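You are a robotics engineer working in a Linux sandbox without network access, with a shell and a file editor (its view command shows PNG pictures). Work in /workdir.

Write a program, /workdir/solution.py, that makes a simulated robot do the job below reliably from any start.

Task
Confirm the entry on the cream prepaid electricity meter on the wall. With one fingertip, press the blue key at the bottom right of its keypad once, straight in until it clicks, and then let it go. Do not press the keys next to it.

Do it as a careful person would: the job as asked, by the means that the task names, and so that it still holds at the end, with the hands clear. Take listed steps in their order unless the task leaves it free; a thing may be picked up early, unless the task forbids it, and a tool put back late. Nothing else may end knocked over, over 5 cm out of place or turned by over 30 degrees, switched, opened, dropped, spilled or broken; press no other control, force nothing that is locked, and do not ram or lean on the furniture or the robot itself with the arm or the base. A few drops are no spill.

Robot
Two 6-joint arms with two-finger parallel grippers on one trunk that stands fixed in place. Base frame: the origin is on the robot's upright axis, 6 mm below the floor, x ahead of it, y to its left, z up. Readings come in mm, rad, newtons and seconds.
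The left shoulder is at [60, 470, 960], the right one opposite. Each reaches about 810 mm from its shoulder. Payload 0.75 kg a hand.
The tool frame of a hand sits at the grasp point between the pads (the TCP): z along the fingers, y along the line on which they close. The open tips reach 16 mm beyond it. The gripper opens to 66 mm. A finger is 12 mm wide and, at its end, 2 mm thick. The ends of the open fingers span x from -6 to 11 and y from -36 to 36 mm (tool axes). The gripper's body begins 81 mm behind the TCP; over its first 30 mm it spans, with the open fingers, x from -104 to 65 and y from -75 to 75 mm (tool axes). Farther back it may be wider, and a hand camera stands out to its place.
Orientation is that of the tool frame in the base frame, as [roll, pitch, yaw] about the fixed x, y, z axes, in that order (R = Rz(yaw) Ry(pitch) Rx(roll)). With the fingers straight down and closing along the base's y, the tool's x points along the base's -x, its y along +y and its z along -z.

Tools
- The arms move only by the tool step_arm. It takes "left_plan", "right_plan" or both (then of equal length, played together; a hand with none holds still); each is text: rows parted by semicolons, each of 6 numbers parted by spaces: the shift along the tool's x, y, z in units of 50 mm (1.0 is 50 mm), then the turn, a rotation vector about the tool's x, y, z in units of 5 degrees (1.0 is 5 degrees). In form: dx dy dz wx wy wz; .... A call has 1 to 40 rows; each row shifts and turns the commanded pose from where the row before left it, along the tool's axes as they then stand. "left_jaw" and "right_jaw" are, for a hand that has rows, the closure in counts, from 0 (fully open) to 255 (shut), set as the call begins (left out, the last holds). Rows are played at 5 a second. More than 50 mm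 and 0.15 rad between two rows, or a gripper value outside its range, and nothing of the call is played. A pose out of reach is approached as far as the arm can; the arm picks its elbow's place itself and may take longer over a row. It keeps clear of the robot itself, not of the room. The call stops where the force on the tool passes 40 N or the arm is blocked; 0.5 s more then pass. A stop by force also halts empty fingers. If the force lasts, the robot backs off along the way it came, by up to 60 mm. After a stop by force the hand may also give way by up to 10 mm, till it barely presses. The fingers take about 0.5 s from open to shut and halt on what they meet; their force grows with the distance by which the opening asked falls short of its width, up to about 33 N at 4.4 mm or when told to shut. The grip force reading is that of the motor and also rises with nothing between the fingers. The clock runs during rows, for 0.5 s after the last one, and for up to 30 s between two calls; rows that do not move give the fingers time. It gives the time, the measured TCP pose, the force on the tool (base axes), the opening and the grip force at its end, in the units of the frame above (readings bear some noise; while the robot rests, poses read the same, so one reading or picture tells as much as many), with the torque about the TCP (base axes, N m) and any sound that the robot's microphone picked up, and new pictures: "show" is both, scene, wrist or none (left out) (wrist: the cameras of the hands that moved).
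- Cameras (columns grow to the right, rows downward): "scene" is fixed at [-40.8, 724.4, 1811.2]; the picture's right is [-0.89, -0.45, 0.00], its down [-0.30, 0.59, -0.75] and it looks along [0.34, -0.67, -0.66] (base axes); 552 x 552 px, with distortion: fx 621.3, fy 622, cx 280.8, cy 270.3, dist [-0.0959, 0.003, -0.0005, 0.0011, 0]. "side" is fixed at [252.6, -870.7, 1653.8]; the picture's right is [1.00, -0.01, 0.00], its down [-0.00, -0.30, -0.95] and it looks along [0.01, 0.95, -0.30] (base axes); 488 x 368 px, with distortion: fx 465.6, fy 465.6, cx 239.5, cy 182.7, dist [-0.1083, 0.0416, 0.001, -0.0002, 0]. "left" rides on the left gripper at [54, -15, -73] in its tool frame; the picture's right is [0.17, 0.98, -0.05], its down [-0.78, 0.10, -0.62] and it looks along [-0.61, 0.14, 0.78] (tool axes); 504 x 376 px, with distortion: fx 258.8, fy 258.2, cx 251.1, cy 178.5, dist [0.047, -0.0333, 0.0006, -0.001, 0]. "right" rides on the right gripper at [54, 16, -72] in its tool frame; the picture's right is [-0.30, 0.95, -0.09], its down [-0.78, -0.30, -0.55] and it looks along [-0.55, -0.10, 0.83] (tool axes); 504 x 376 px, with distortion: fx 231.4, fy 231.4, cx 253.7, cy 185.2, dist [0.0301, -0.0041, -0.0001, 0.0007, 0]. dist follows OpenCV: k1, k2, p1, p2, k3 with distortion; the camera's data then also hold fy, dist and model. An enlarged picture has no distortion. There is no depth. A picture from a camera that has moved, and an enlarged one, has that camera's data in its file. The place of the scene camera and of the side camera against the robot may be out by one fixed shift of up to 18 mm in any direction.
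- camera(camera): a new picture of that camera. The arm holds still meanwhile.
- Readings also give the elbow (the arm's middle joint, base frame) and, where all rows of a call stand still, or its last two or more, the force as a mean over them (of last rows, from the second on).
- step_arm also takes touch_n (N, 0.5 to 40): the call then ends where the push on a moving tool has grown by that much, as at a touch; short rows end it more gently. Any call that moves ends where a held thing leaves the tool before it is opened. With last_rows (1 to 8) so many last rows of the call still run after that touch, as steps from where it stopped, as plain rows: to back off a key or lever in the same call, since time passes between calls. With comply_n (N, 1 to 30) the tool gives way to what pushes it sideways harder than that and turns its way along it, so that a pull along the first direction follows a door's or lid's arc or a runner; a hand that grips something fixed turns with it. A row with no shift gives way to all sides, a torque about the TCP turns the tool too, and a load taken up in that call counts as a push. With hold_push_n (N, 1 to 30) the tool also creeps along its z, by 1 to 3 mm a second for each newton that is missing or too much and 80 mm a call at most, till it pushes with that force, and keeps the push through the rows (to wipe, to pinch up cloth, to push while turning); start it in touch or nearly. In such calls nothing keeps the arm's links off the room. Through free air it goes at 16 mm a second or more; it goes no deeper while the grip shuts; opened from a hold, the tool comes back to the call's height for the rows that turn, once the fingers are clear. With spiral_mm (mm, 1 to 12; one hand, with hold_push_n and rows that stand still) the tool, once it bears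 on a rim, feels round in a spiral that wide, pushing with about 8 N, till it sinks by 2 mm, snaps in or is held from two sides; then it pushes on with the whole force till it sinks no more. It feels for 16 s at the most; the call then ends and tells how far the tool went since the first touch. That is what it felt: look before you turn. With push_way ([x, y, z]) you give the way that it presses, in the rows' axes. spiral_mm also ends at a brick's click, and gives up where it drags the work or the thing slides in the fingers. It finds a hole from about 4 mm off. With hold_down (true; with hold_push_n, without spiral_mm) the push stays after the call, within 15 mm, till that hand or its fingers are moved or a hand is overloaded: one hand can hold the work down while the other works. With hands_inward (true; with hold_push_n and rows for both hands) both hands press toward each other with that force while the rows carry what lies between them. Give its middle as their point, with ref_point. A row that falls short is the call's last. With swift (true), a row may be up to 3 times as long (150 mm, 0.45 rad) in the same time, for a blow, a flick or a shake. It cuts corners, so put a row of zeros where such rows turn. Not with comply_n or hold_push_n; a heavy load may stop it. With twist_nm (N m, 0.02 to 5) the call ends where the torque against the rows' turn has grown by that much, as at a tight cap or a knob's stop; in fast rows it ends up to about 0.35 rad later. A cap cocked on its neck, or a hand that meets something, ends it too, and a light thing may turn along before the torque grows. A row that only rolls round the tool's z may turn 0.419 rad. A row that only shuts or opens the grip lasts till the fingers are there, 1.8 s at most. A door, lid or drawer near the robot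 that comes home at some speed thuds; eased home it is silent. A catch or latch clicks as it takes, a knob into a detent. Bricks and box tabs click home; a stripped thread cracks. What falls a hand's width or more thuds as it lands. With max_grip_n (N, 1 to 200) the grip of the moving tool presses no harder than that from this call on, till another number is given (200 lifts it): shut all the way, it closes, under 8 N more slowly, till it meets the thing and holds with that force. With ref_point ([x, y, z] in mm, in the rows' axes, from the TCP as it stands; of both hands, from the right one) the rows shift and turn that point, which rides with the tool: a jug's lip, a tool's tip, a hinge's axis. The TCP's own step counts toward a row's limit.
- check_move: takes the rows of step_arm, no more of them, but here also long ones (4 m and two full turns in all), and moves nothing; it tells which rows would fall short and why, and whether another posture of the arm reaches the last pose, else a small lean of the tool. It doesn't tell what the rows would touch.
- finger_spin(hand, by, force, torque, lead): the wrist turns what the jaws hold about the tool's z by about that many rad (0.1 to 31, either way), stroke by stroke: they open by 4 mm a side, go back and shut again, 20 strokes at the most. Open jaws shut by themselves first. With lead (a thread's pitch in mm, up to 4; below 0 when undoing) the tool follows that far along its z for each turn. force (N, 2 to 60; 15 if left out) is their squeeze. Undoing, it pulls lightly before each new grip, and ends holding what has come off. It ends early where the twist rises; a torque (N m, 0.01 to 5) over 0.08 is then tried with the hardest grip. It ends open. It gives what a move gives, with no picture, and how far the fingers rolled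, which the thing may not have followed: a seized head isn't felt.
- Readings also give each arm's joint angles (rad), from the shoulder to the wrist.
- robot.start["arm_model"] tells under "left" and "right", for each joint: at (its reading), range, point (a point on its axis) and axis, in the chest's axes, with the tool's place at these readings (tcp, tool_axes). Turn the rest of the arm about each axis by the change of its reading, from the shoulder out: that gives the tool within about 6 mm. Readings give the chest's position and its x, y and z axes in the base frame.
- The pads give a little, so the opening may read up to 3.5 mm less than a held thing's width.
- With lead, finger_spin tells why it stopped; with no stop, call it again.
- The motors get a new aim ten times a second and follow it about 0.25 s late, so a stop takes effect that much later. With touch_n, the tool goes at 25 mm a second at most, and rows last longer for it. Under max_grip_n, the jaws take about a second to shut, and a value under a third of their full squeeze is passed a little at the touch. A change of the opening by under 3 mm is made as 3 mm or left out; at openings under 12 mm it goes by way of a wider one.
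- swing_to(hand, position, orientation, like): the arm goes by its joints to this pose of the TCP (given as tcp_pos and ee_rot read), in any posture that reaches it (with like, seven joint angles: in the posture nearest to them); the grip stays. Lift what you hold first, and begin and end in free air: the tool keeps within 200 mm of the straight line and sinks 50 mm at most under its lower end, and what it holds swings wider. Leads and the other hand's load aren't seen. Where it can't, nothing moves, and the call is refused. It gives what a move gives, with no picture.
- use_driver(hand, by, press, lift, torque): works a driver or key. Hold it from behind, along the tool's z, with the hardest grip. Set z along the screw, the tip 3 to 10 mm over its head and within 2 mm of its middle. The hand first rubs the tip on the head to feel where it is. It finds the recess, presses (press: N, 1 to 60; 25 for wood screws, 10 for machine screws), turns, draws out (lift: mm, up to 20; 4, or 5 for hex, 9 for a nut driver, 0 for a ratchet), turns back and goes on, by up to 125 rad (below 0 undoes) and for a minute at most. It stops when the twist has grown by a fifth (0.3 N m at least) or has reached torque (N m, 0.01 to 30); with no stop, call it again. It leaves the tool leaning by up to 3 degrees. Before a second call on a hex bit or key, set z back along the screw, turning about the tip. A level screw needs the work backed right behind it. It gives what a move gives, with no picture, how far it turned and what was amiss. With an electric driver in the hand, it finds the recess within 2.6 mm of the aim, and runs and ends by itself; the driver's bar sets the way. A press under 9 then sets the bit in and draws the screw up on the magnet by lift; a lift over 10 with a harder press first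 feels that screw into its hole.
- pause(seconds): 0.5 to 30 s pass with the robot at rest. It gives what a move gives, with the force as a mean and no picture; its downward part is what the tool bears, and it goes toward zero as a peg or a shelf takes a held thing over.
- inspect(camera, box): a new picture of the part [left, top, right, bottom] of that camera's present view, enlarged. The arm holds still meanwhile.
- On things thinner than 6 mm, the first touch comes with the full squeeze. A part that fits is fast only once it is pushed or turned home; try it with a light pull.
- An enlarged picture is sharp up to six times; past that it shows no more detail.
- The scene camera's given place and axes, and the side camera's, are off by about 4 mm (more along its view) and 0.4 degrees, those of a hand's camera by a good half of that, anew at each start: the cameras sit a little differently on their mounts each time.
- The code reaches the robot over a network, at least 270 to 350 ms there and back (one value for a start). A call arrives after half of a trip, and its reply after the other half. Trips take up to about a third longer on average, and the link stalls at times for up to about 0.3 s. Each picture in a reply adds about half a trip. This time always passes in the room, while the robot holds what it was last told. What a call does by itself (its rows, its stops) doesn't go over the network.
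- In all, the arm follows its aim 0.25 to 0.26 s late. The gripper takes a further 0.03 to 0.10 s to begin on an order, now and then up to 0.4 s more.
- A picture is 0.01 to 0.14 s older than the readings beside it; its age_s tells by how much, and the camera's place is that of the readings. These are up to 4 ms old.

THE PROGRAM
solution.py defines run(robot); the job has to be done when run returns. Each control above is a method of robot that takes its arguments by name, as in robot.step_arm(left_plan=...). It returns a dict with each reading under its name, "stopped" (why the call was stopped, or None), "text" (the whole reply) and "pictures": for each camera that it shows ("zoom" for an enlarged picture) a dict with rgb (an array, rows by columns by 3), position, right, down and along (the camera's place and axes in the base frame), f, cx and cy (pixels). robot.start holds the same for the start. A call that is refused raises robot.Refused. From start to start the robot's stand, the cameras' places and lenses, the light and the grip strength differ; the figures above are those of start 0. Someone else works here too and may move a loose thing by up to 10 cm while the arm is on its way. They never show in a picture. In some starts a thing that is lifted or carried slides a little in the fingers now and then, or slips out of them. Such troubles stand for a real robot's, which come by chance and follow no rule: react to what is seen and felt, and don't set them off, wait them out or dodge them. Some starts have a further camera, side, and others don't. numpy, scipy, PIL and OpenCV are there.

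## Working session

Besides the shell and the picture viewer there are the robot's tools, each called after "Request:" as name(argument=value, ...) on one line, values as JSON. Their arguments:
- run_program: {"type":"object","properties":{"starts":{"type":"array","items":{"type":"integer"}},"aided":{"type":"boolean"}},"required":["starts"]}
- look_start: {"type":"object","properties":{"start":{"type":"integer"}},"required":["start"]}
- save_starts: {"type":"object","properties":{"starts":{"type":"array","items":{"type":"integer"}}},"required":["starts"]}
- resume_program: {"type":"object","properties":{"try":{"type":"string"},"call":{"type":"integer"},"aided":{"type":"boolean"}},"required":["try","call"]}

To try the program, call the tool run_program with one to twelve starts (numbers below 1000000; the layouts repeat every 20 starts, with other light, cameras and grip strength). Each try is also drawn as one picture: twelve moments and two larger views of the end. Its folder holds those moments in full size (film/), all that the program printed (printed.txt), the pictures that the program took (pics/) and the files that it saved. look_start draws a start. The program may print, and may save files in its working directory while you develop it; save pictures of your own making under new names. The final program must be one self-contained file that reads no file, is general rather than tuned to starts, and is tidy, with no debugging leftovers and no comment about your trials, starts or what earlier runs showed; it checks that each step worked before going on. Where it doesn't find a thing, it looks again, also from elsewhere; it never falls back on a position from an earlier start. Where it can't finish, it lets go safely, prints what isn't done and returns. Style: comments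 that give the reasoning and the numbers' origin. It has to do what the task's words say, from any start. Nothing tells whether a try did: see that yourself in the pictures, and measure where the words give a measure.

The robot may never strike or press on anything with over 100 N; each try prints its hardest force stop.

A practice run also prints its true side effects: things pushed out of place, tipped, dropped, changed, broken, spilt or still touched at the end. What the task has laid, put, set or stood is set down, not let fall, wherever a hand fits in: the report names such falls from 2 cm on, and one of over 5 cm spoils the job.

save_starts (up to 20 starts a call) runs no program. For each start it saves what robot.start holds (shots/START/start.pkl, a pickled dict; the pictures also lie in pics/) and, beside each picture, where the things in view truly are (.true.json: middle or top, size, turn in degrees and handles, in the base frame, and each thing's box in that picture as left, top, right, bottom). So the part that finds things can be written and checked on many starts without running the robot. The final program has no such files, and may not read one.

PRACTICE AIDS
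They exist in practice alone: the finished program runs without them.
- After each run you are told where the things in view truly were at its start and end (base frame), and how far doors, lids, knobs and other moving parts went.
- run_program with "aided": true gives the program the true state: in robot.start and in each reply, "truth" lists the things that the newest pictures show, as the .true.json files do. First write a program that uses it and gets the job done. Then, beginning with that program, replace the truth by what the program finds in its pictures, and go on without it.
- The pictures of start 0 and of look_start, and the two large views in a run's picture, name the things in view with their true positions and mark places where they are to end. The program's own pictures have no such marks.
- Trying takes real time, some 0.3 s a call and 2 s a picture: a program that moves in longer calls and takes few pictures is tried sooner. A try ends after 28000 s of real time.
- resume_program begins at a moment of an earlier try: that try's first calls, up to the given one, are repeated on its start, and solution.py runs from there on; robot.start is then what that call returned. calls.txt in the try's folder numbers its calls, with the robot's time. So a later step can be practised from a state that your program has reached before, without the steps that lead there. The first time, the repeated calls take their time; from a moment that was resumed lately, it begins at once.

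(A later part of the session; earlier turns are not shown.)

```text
start 109: the program ran to its end; ended at 26 s after 11 calls; force stops 1, the hardest at 40 N; side effects: none; picture: runs/006_start109/film.png
truly, at the start (base frame, mm): meter key enter middle [465.0, 45.0, 1223.0], slid to -0.0 (shut 0.0, open 3.0); meter key 0 middle [466.0, 73.0, 1223.0], slid to -0.0 (shut 0.0, open 3.0); meter key 9 middle [465.0, 45.0, 1251.0], slid to -0.0 (shut 0.0, open 3.0); room light switch middle [511.0, -480.0, 1121.0], turned to 16.0 degrees (shut 0.0, open 16.0); sink light switch middle [512.0, -450.0, 1121.0], turned to 16.0 degrees (shut 0.0, open 16.0); store light switch middle [510.0, -510.0, 1121.0], turned to 16.0 degrees (shut 0.0, open 16.0); geyser switch middle [485.0, -291.0, 1118.0], turned to 0.0 degrees (shut 0.0, open 16.0); breaker board cover middle [442.0, -288.0, 1345.0], turned to 0.0 degrees (shut 0.0, open 110.0); geyser thermostat dial middle [478.0, -234.0, 1122.0], turned to 60.0 degrees (shut 0.0, open 180.0); rice dispenser knob middle [682.0, 420.0, 1117.0], turned to 0.0 degrees (shut 0.0, open 180.0); meter key back middle [467.0, 101.0, 1223.0], slid to -0.0 (shut 0.0, open 3.0); meter key 7 middle [467.0, 101.0, 1251.0], slid to -0.0 (shut 0.0, open 3.0); meter key 4 middle [467.0, 101.0, 1279.0], slid to -0.0 (shut 0.0, open 3.0); meter key 1 middle [467.0, 101.0, 1307.0], slid to -0.0 (shut 0.0, open 3.0); meter key 8 middle [466.0, 73.0, 1251.0], slid to -0.0 (shut 0.0, open 3.0); meter key 5 middle [466.0, 73.0, 1279.0], slid to -0.0 (shut 0.0, open 3.0)
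truly, at the end (base frame, mm): meter key enter middle [465.0, 45.0, 1223.0], slid to -0.0 (shut 0.0, open 3.0); meter key 0 middle [466.0, 73.0, 1223.0], slid to -0.0 (shut 0.0, open 3.0); meter key 9 middle [465.0, 45.0, 1251.0], slid to -0.0 (shut 0.0, open 3.0); meter supply lever middle [458.0, 4.0, 1248.0], turned to 50.0 degrees (shut 0.0, open 50.0); room light switch middle [511.0, -480.0, 1121.0], turned to 16.0 degrees (shut 0.0, open 16.0); sink light switch middle [512.0, -450.0, 1121.0], turned to 16.0 degrees (shut 0.0, open 16.0); store light switch middle [510.0, -510.0, 1121.0], turned to 16.0 degrees (shut 0.0, open 16.0); meter key 6 middle [465.0, 45.0, 1279.0], slid to -0.0 (shut 0.0, open 3.0); meter key 8 middle [466.0, 73.0, 1251.0], slid to -0.0 (shut 0.0, open 3.0); meter key 5 middle [466.0, 73.0, 1279.0], slid to -0.0 (shut 0.0, open 3.0); meter key 3 middle [465.0, 45.0, 1307.0], slid to -0.0 (shut 0.0, open 3.0); meter key back middle [467.0, 101.0, 1223.0], slid to -0.0 (shut 0.0, open 3.0); meter key 7 middle [467.0, 101.0, 1251.0], slid to -0.0 (shut 0.0, open 3.0); meter key 2 middle [466.0, 73.0, 1307.0], slid to -0.0 (shut 0.0, open 3.0); meter key 4 middle [467.0, 101.0, 1279.0], slid to -0.0 (shut 0.0, open 3.0); meter key 1 middle [467.0, 101.0, 1307.0], slid to -0.0 (shut 0.0, open 3.0)
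truly, parts that move: meter key enter slides from 0 (shut) to 3 (open) mm: -0 at the start, -0 to 3 on the way, -0 at the end; meter key 0 slides from 0 (shut) to 3 (open) mm: -0 at the start, -0 to -0 on the way, -0 at the end; meter key 9 slides from 0 (shut) to 3 (open) mm: -0 at the start, -0 to -0 on the way, -0 at the end; room light switch turns from 0 (shut) to 16 (open) degrees: 16 at the start, 16 to 16 on the way, 16 at the end; sink light switch turns from 0 (shut) to 16 (open) degrees: 16 at the start, 16 to 16 on the way, 16 at the end; store light switch turns from 0 (shut) to 16 (open) degrees: 16 at the start, 16 to 16 on the way, 16 at the end; geyser switch turns from 0 (shut) to 16 (open) degrees: 0 at the start, 0 to 0 on the way, 0 at the end; breaker board cover turns from 0 (shut) to 110 (open) degrees: 0 at the start, 0 to 0 on the way, 0 at the end
left [ 0. -4.]
tip [-6.6  0.6 -0.7] idle [-10.9 -67.3  -2. ] mount 7 [-2.6  0.2  2.4] [0.4 0.4 1. ]
The stroke ended early: the left arm was stopped (stopped in row 8 (left hand): the force on the tool passed its limit at 40 N (the readings are from after the stop); the commanded pose is now the measured one).
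maxF 24 ['click']
Done: the blue key was pressed until it clicked, and let go.

start 111: the program ran to its end; ended at 27 s after 11 calls; force stops 0; side effects: none; picture: runs/006_start111/film.png
truly, at the start (base frame, mm): meter key enter middle [453.0, 80.0, 1222.0], slid to -0.0 (shut 0.0, open 3.0); meter key 0 middle [450.0, 108.0, 1222.0], slid to -0.0 (shut 0.0, open 3.0); meter key 9 middle [453.0, 80.0, 1250.0], slid to -0.0 (shut 0.0, open 3.0); room light switch middle [575.0, -433.0, 1120.0], turned to 16.0 degrees (shut 0.0, open 16.0); store light switch middle [579.0, -463.0, 1120.0], turned to 16.0 degrees (shut 0.0, open 16.0); sink light switch middle [572.0, -403.0, 1120.0], turned to 16.0 degrees (shut 0.0, open 16.0); geyser switch middle [523.0, -250.0, 1117.0], turned to 0.0 degrees (shut 0.0, open 16.0); rice dispenser knob middle [612.0, 483.0, 1116.0], turned to 0.0 degrees (shut 0.0, open 180.0); breaker board cover middle [479.0, -253.0, 1344.0], turned to 0.0 degrees (shut 0.0, open 110.0); geyser thermostat dial middle [507.0, -194.0, 1121.0], turned to 60.0 degrees (shut 0.0, open 180.0); meter key back middle [446.0, 136.0, 1222.0], slid to -0.0 (shut 0.0, open 3.0); meter key 7 middle [446.0, 136.0, 1250.0], slid to -0.0 (shut 0.0, open 3.0); meter key 4 middle [446.0, 136.0, 1278.0], slid to -0.0 (shut 0.0, open 3.0); meter key 1 middle [446.0, 136.0, 1306.0], slid to -0.0 (shut 0.0, open 3.0); meter key 8 middle [450.0, 108.0, 1250.0], slid to -0.0 (shut 0.0, open 3.0); meter key 5 middle [450.0, 108.0, 1278.0], slid to -0.0 (shut 0.0, open 3.0)
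truly, at the end (base frame, mm): meter key enter middle [453.0, 80.0, 1222.0], slid to -0.0 (shut 0.0, open 3.0); meter key 0 middle [450.0, 108.0, 1222.0], slid to -0.0 (shut 0.0, open 3.0); meter key 9 middle [453.0, 80.0, 1250.0], slid to -0.0 (shut 0.0, open 3.0); meter supply lever middle [452.0, 38.0, 1247.0], turned to 50.0 degrees (shut 0.0, open 50.0); meter key 8 middle [450.0, 108.0, 1250.0], slid to -0.0 (shut 0.0, open 3.0); meter key 6 middle [453.0, 80.0, 1278.0], slid to -0.0 (shut 0.0, open 3.0); meter key back middle [446.0, 136.0, 1222.0], slid to -0.0 (shut 0.0, open 3.0); meter key 5 middle [450.0, 108.0, 1278.0], slid to -0.0 (shut 0.0, open 3.0); meter key 7 middle [446.0, 136.0, 1250.0], slid to -0.0 (shut 0.0, open 3.0); meter key 3 middle [453.0, 80.0, 1306.0], slid to -0.0 (shut 0.0, open 3.0); meter key 4 middle [446.0, 136.0, 1278.0], slid to -0.0 (shut 0.0, open 3.0); meter key 2 middle [450.0, 108.0, 1306.0], slid to -0.0 (shut 0.0, open 3.0); meter key 1 middle [446.0, 136.0, 1306.0], slid to -0.0 (shut 0.0, open 3.0); room light switch middle [575.0, -433.0, 1120.0], turned to 16.0 degrees (shut 0.0, open 16.0); store light switch middle [579.0, -463.0, 1120.0], turned to 16.0 degrees (shut 0.0, open 16.0); sink light switch middle [572.0, -403.0, 1120.0], turned to 16.0 degrees (shut 0.0, open 16.0)
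truly, parts that move: meter key enter slides from 0 (shut) to 3 (open) mm: -0 at the start, -0 to -0 on the way, -0 at the end; meter key 0 slides from 0 (shut) to 3 (open) mm: -0 at the start, -0 to -0 on the way, -0 at the end; meter key 9 slides from 0 (shut) to 3 (open) mm: -0 at the start, -0 to -0 on the way, -0 at the end; room light switch turns from 0 (shut) to 16 (open) degrees: 16 at the start, 16 to 16 on the way, 16 at the end; store light switch turns from 0 (shut) to 16 (open) degrees: 16 at the start, 16 to 16 on the way, 16 at the end; sink light switch turns from 0 (shut) to 16 (open) degrees: 16 at the start, 16 to 16 on the way, 16 at the end; geyser switch turns from 0 (shut) to 16 (open) degrees: 0 at the start, 0 to 0 on the way, 0 at the end; rice dispenser knob turns from 0 (shut) to 180 (open) degrees: 0 at the start, 0 to 0 on the way, 0 at the end
left [ 0. -4.]
tip [-6.4 -0.4 -0.5] idle [-11.1 -68.2  -0.9] mount 7 [ 1.  -0.4 -4.9] [0.6 0.6 0.6]
maxF 24 ['click']
Done: the blue key was pressed until it clicked, and let go.

start 112: the program ran to its end; ended at 26 s after 11 calls; force stops 0; side effects: none; picture: runs/006_start112/film.png
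truly, at the start (base frame, mm): meter key enter middle [485.0, 27.0, 1226.0], slid to -0.0 (shut 0.0, open 3.0); meter key 0 middle [486.0, 55.0, 1226.0], slid to -0.0 (shut 0.0, open 3.0); meter key 9 middle [485.0, 27.0, 1254.0], slid to -0.0 (shut 0.0, open 3.0); sink light switch middle [514.0, -470.0, 1123.0], turned to 16.0 degrees (shut 0.0, open 16.0); room light switch middle [512.0, -500.0, 1123.0], turned to 16.0 degrees (shut 0.0, open 16.0); store light switch middle [510.0, -530.0, 1123.0], turned to 16.0 degrees (shut 0.0, open 16.0); geyser switch middle [493.0, -311.0, 1120.0], turned to 0.0 degrees (shut 0.0, open 16.0); geyser thermostat dial middle [488.0, -253.0, 1124.0], turned to 60.0 degrees (shut 0.0, open 180.0); breaker board cover middle [450.0, -306.0, 1347.0], turned to 0.0 degrees (shut 0.0, open 110.0); rice dispenser knob middle [714.0, 393.0, 1120.0], turned to 0.0 degrees (shut 0.0, open 180.0); meter key back middle [488.0, 83.0, 1226.0], slid to -0.0 (shut 0.0, open 3.0); meter key 7 middle [488.0, 83.0, 1254.0], slid to -0.0 (shut 0.0, open 3.0); 25 unit token slip middle [363.0, -380.0, 722.0], its own corners [[322.0, -335.0, 722.0], [307.0, -403.0, 722.0], [404.0, -425.0, 722.0], [420.0, -357.0, 722.0]], 100% lying open; meter key 4 middle [488.0, 83.0, 1282.0], slid to -0.0 (shut 0.0, open 3.0)
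truly, at the end (base frame, mm): meter key enter middle [485.0, 27.0, 1226.0], slid to -0.0 (shut 0.0, open 3.0); meter key 0 middle [486.0, 55.0, 1226.0], slid to -0.0 (shut 0.0, open 3.0); meter key 9 middle [485.0, 27.0, 1254.0], slid to -0.0 (shut 0.0, open 3.0); sink light switch middle [514.0, -470.0, 1123.0], turned to 16.0 degrees (shut 0.0, open 16.0); room light switch middle [512.0, -500.0, 1123.0], turned to 16.0 degrees (shut 0.0, open 16.0); meter supply lever middle [476.0, -15.0, 1250.0], turned to 50.0 degrees (shut 0.0, open 50.0); store light switch middle [510.0, -530.0, 1123.0], turned to 16.0 degrees (shut 0.0, open 16.0); meter key 6 middle [485.0, 27.0, 1282.0], slid to -0.0 (shut 0.0, open 3.0); meter key 8 middle [486.0, 55.0, 1254.0], slid to -0.0 (shut 0.0, open 3.0); meter key 5 middle [486.0, 55.0, 1282.0], slid to -0.0 (shut 0.0, open 3.0); meter key back middle [488.0, 83.0, 1226.0], slid to -0.0 (shut 0.0, open 3.0); meter key 3 middle [485.0, 27.0, 1310.0], slid to -0.0 (shut 0.0, open 3.0); meter key 7 middle [488.0, 83.0, 1254.0], slid to -0.0 (shut 0.0, open 3.0); geyser switch middle [493.0, -311.0, 1120.0], turned to 0.0 degrees (shut 0.0, open 16.0); meter key 2 middle [486.0, 55.0, 1310.0], slid to -0.0 (shut 0.0, open 3.0); meter key 4 middle [488.0, 83.0, 1282.0], slid to -0.0 (shut 0.0, open 3.0)
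truly, parts that move: meter key enter slides from 0 (shut) to 3 (open) mm: -0 at the start, -0 to -0 on the way, -0 at the end; meter key 0 slides from 0 (shut) to 3 (open) mm: -0 at the start, -0 to -0 on the way, -0 at the end; meter key 9 slides from 0 (shut) to 3 (open) mm: -0 at the start, -0 to -0 on the way, -0 at the end; sink light switch turns from 0 (shut) to 16 (open) degrees: 16 at the start, 16 to 16 on the way, 16 at the end; room light switch turns from 0 (shut) to 16 (open) degrees: 16 at the start, 16 to 16 on the way, 16 at the end; store light switch turns from 0 (shut) to 16 (open) degrees: 16 at the start, 16 to 16 on the way, 16 at the end; geyser switch turns from 0 (shut) to 16 (open) degrees: 0 at the start, 0 to 0 on the way, 0 at the end; geyser thermostat dial turns from 0 (shut) to 180 (open) degrees: 60 at the start, 60 to 60 on the way, 60 at the end
left [ 0. -4.]
tip [-4.1 -0.2  1. ] idle [ -8.4 -68.1   0. ] mount 7 [ 2.3  1.8 -4.1] [0.4 0.3 0.4]
maxF 25 ['click']
Done: the blue key was pressed until it clicked, and let go.

start 113: the program ran to its end; ended at 26 s after 11 calls; force stops 0; side effects: none; picture: runs/006_start113/film.png
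truly, at the start (base frame, mm): meter key enter middle [436.0, 66.0, 1227.0], slid to -0.0 (shut 0.0, open 3.0); meter key 0 middle [436.0, 94.0, 1227.0], slid to -0.0 (shut 0.0, open 3.0); meter key 9 middle [436.0, 66.0, 1255.0], slid to -0.0 (shut 0.0, open 3.0); room light switch middle [509.0, -457.0, 1124.0], turned to 16.0 degrees (shut 0.0, open 16.0); store light switch middle [510.0, -487.0, 1124.0], turned to 16.0 degrees (shut 0.0, open 16.0); sink light switch middle [508.0, -427.0, 1124.0], turned to 16.0 degrees (shut 0.0, open 16.0); geyser switch middle [474.0, -269.0, 1122.0], turned to 0.0 degrees (shut 0.0, open 16.0); breaker board cover middle [430.0, -268.0, 1349.0], turned to 0.0 degrees (shut 0.0, open 110.0); geyser thermostat dial middle [464.0, -212.0, 1126.0], turned to 60.0 degrees (shut 0.0, open 180.0); rice dispenser knob middle [634.0, 451.0, 1121.0], turned to 0.0 degrees (shut 0.0, open 180.0); meter key back middle [435.0, 122.0, 1227.0], slid to -0.0 (shut 0.0, open 3.0); meter key 7 middle [435.0, 122.0, 1255.0], slid to -0.0 (shut 0.0, open 3.0); meter key 4 middle [435.0, 122.0, 1283.0], slid to -0.0 (shut 0.0, open 3.0); meter key 1 middle [435.0, 122.0, 1311.0], slid to -0.0 (shut 0.0, open 3.0); meter key 8 middle [436.0, 94.0, 1255.0], slid to -0.0 (shut 0.0, open 3.0); meter key 5 middle [436.0, 94.0, 1283.0], slid to -0.0 (shut 0.0, open 3.0)
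truly, at the end (base frame, mm): meter key enter middle [436.0, 66.0, 1227.0], slid to -0.0 (shut 0.0, open 3.0); meter key 0 middle [436.0, 94.0, 1227.0], slid to -0.0 (shut 0.0, open 3.0); meter key 9 middle [436.0, 66.0, 1255.0], slid to -0.0 (shut 0.0, open 3.0); meter supply lever middle [431.0, 24.0, 1251.0], turned to 50.0 degrees (shut 0.0, open 50.0); meter key 6 middle [436.0, 66.0, 1283.0], slid to -0.0 (shut 0.0, open 3.0); meter key 8 middle [436.0, 94.0, 1255.0], slid to -0.0 (shut 0.0, open 3.0); meter key 5 middle [436.0, 94.0, 1283.0], slid to -0.0 (shut 0.0, open 3.0); meter key back middle [435.0, 122.0, 1227.0], slid to -0.0 (shut 0.0, open 3.0); meter key 3 middle [436.0, 66.0, 1311.0], slid to -0.0 (shut 0.0, open 3.0); meter key 7 middle [435.0, 122.0, 1255.0], slid to -0.0 (shut 0.0, open 3.0); room light switch middle [509.0, -457.0, 1124.0], turned to 16.0 degrees (shut 0.0, open 16.0); store light switch middle [510.0, -487.0, 1124.0], turned to 16.0 degrees (shut 0.0, open 16.0); meter key 2 middle [436.0, 94.0, 1311.0], slid to -0.0 (shut 0.0, open 3.0); meter key 4 middle [435.0, 122.0, 1283.0], slid to -0.0 (shut 0.0, open 3.0); sink light switch middle [508.0, -427.0, 1124.0], turned to 16.0 degrees (shut 0.0, open 16.0); meter key 1 middle [435.0, 122.0, 1311.0], slid to -0.0 (shut 0.0, open 3.0)
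truly, parts that move: meter key enter slides from 0 (shut) to 3 (open) mm: -0 at the start, -0 to -0 on the way, -0 at the end; meter key 0 slides from 0 (shut) to 3 (open) mm: -0 at the start, -0 to -0 on the way, -0 at the end; meter key 9 slides from 0 (shut) to 3 (open) mm: -0 at the start, -0 to -0 on the way, -0 at the end; room light switch turns from 0 (shut) to 16 (open) degrees: 16 at the start, 16 to 16 on the way, 16 at the end; store light switch turns from 0 (shut) to 16 (open) degrees: 16 at the start, 16 to 16 on the way, 16 at the end; sink light switch turns from 0 (shut) to 16 (open) degrees: 16 at the start, 16 to 16 on the way, 16 at the end; geyser switch turns from 0 (shut) to 16 (open) degrees: 0 at the start, 0 to 0 on the way, 0 at the end; breaker board cover turns from 0 (shut) to 110 (open) degrees: 0 at the start, 0 to 0 on the way, 0 at the end
left [ 0. -4.]
tip [-6.3  0.4  0.2] idle [-11.4 -67.4  -0.7] mount 6 [ 1.8 -0.8 -5.9] [0.4 0.4 0.3]
maxF 22 ['click']
Done: the blue key was pressed until it clicked, and let go.

start 115: the program ran to its end; ended at 36 s after 14 calls; force stops 0; side effects: none; picture: runs/006_start115/film.png
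truly, at the start (base frame, mm): meter key enter middle [483.0, -52.0, 1218.0], slid to -0.0 (shut 0.0, open 3.0); meter key 0 middle [486.0, -24.0, 1218.0], slid to -0.0 (shut 0.0, open 3.0); meter key 9 middle [483.0, -52.0, 1246.0], slid to -0.0 (shut 0.0, open 3.0); geyser switch middle [484.0, -389.0, 1112.0], turned to 0.0 degrees (shut 0.0, open 16.0); sink light switch middle [501.0, -549.0, 1115.0], turned to 16.0 degrees (shut 0.0, open 16.0); geyser thermostat dial middle [480.0, -332.0, 1117.0], turned to 60.0 degrees (shut 0.0, open 180.0); room light switch middle [499.0, -579.0, 1115.0], turned to 16.0 degrees (shut 0.0, open 16.0); breaker board cover middle [441.0, -384.0, 1340.0], turned to 0.0 degrees (shut 0.0, open 110.0); meter supply lever middle [473.0, -93.0, 1242.0], turned to 50.0 degrees (shut 0.0, open 50.0); 25 unit token slip middle [353.0, -456.0, 714.0], its own corners [[313.0, -410.0, 714.0], [296.0, -478.0, 714.0], [393.0, -502.0, 714.0], [410.0, -434.0, 714.0]], 100% lying open
truly, at the end (base frame, mm): meter key enter middle [483.0, -52.0, 1218.0], slid to -0.0 (shut 0.0, open 3.0); meter key 0 middle [486.0, -24.0, 1218.0], slid to -0.0 (shut 0.0, open 3.0); meter key 9 middle [483.0, -52.0, 1246.0], slid to -0.0 (shut 0.0, open 3.0); meter supply lever middle [473.0, -93.0, 1242.0], turned to 50.0 degrees (shut 0.0, open 50.0); meter key 6 middle [483.0, -52.0, 1274.0], slid to -0.0 (shut 0.0, open 3.0); meter key 8 middle [486.0, -24.0, 1246.0], slid to -0.0 (shut 0.0, open 3.0); meter key 5 middle [486.0, -24.0, 1274.0], slid to -0.0 (shut 0.0, open 3.0); meter key back middle [488.0, 4.0, 1218.0], slid to -0.0 (shut 0.0, open 3.0); meter key 3 middle [483.0, -52.0, 1302.0], slid to -0.0 (shut 0.0, open 3.0); meter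 key 7 middle [488.0, 4.0, 1246.0], slid to -0.0 (shut 0.0, open 3.0); meter key 2 middle [486.0, -24.0, 1302.0], slid to -0.0 (shut 0.0, open 3.0); meter key 4 middle [488.0, 4.0, 1274.0], slid to -0.0 (shut 0.0, open 3.0); meter key 1 middle [488.0, 4.0, 1302.0], slid to -0.0 (shut 0.0, open 3.0); geyser thermostat dial middle [480.0, -332.0, 1117.0], turned to 60.0 degrees (shut 0.0, open 180.0); breaker board cover middle [441.0, -384.0, 1340.0], turned to 0.0 degrees (shut 0.0, open 110.0); geyser switch middle [484.0, -389.0, 1112.0], turned to 0.0 degrees (shut 0.0, open 16.0)
truly, parts that move: meter key enter slides from 0 (shut) to 3 (open) mm: -0 at the start, -0 to -0 on the way, -0 at the end; meter key 0 slides from 0 (shut) to 3 (open) mm: -0 at the start, -0 to -0 on the way, -0 at the end; meter key 9 slides from 0 (shut) to 3 (open) mm: -0 at the start, -0 to -0 on the way, -0 at the end; geyser switch turns from 0 (shut) to 16 (open) degrees: 0 at the start, 0 to 0 on the way, 0 at the end; sink light switch turns from 0 (shut) to 16 (open) degrees: 16 at the start, 16 to 16 on the way, 16 at the end; geyser thermostat dial turns from 0 (shut) to 180 (open) degrees: 60 at the start, 60 to 60 on the way, 60 at the end; room light switch turns from 0 (shut) to 16 (open) degrees: 16 at the start, 16 to 16 on the way, 16 at the end; breaker board cover turns from 0 (shut) to 110 (open) degrees: 0 at the start, 0 to 0 on the way, 0 at the end
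right [ 0. -4.]
tip [-6.8  3.6 -0.5] idle [-12.6 -64.1  -3.4] mount 6 [-1.9  3.6 -1.9] [0.5 0.6 0.4]
maxF 24 ['click']
Done: the blue key was pressed until it clicked, and let go.

start 116: the program ran to its end; ended at 34 s after 14 calls; force stops 0; side effects: none; picture: runs/006_start116/film.png
truly, at the start (base frame, mm): meter key enter middle [456.0, -26.0, 1221.0], slid to -0.0 (shut 0.0, open 3.0); meter key 0 middle [457.0, 2.0, 1221.0], slid to -0.0 (shut 0.0, open 3.0); meter key 9 middle [456.0, -26.0, 1249.0], slid to -0.0 (shut 0.0, open 3.0); geyser switch middle [474.0, -363.0, 1116.0], turned to 0.0 degrees (shut 0.0, open 16.0); sink light switch middle [500.0, -522.0, 1119.0], turned to 16.0 degrees (shut 0.0, open 16.0); room light switch middle [499.0, -552.0, 1119.0], turned to 16.0 degrees (shut 0.0, open 16.0); store light switch middle [497.0, -582.0, 1119.0], turned to 16.0 degrees (shut 0.0, open 16.0); geyser thermostat dial middle [468.0, -305.0, 1120.0], turned to 60.0 degrees (shut 0.0, open 180.0); breaker board cover middle [431.0, -359.0, 1343.0], turned to 0.0 degrees (shut 0.0, open 110.0); rice dispenser knob middle [676.0, 347.0, 1115.0], turned to 0.0 degrees (shut 0.0, open 180.0); meter supply lever middle [449.0, -68.0, 1246.0], turned to 50.0 degrees (shut 0.0, open 50.0); 25 unit token slip middle [347.0, -436.0, 718.0], its own corners [[304.0, -392.0, 717.0], [291.0, -461.0, 717.0], [389.0, -480.0, 717.0], [402.0, -411.0, 717.0]], 100% lying open
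truly, at the end (base frame, mm): meter key enter middle [456.0, -26.0, 1221.0], slid to -0.0 (shut 0.0, open 3.0); meter key 0 middle [457.0, 2.0, 1221.0], slid to -0.0 (shut 0.0, open 3.0); meter key 9 middle [456.0, -26.0, 1249.0], slid to -0.0 (shut 0.0, open 3.0); meter supply lever middle [449.0, -68.0, 1246.0], turned to 50.0 degrees (shut 0.0, open 50.0); meter key 8 middle [457.0, 2.0, 1249.0], slid to -0.0 (shut 0.0, open 3.0); meter key 6 middle [456.0, -26.0, 1277.0], slid to -0.0 (shut 0.0, open 3.0); meter key 5 middle [457.0, 2.0, 1277.0], slid to -0.0 (shut 0.0, open 3.0); meter key back middle [458.0, 30.0, 1221.0], slid to -0.0 (shut 0.0, open 3.0); meter key 7 middle [458.0, 30.0, 1249.0], slid to -0.0 (shut 0.0, open 3.0); meter key 3 middle [456.0, -26.0, 1305.0], slid to -0.0 (shut 0.0, open 3.0); meter key 4 middle [458.0, 30.0, 1277.0], slid to -0.0 (shut 0.0, open 3.0); meter key 2 middle [457.0, 2.0, 1305.0], slid to -0.0 (shut 0.0, open 3.0); meter key 1 middle [458.0, 30.0, 1305.0], slid to -0.0 (shut 0.0, open 3.0); geyser thermostat dial middle [468.0, -305.0, 1120.0], turned to 60.0 degrees (shut 0.0, open 180.0); breaker board cover middle [431.0, -359.0, 1343.0], turned to 0.0 degrees (shut 0.0, open 110.0); geyser switch middle [474.0, -363.0, 1116.0], turned to 0.0 degrees (shut 0.0, open 16.0)
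truly, parts that move: meter key enter slides from 0 (shut) to 3 (open) mm: -0 at the start, -0 to -0 on the way, -0 at the end; meter key 0 slides from 0 (shut) to 3 (open) mm: -0 at the start, -0 to -0 on the way, -0 at the end; meter key 9 slides from 0 (shut) to 3 (open) mm: -0 at the start, -0 to -0 on the way, -0 at the end; geyser switch turns from 0 (shut) to 16 (open) degrees: 0 at the start, 0 to 0 on the way, 0 at the end; sink light switch turns from 0 (shut) to 16 (open) degrees: 16 at the start, 16 to 16 on the way, 16 at the end; room light switch turns from 0 (shut) to 16 (open) degrees: 16 at the start, 16 to 16 on the way, 16 at the end; store light switch turns from 0 (shut) to 16 (open) degrees: 16 at the start, 16 to 16 on the way, 16 at the end; geyser thermostat dial turns from 0 (shut) to 180 (open) degrees: 60 at the start, 60 to 60 on the way, 60 at the end
right [ 0. -4.]
tip [-4.8  0.6 -0.3] idle [ -9.9 -67.2  -0. ] mount 5 [-3.1  0.3 -0.6] [0.2 0.1 0.4]
maxF 24 ['click']
Done: the blue key was pressed until it clicked, and let go.
```

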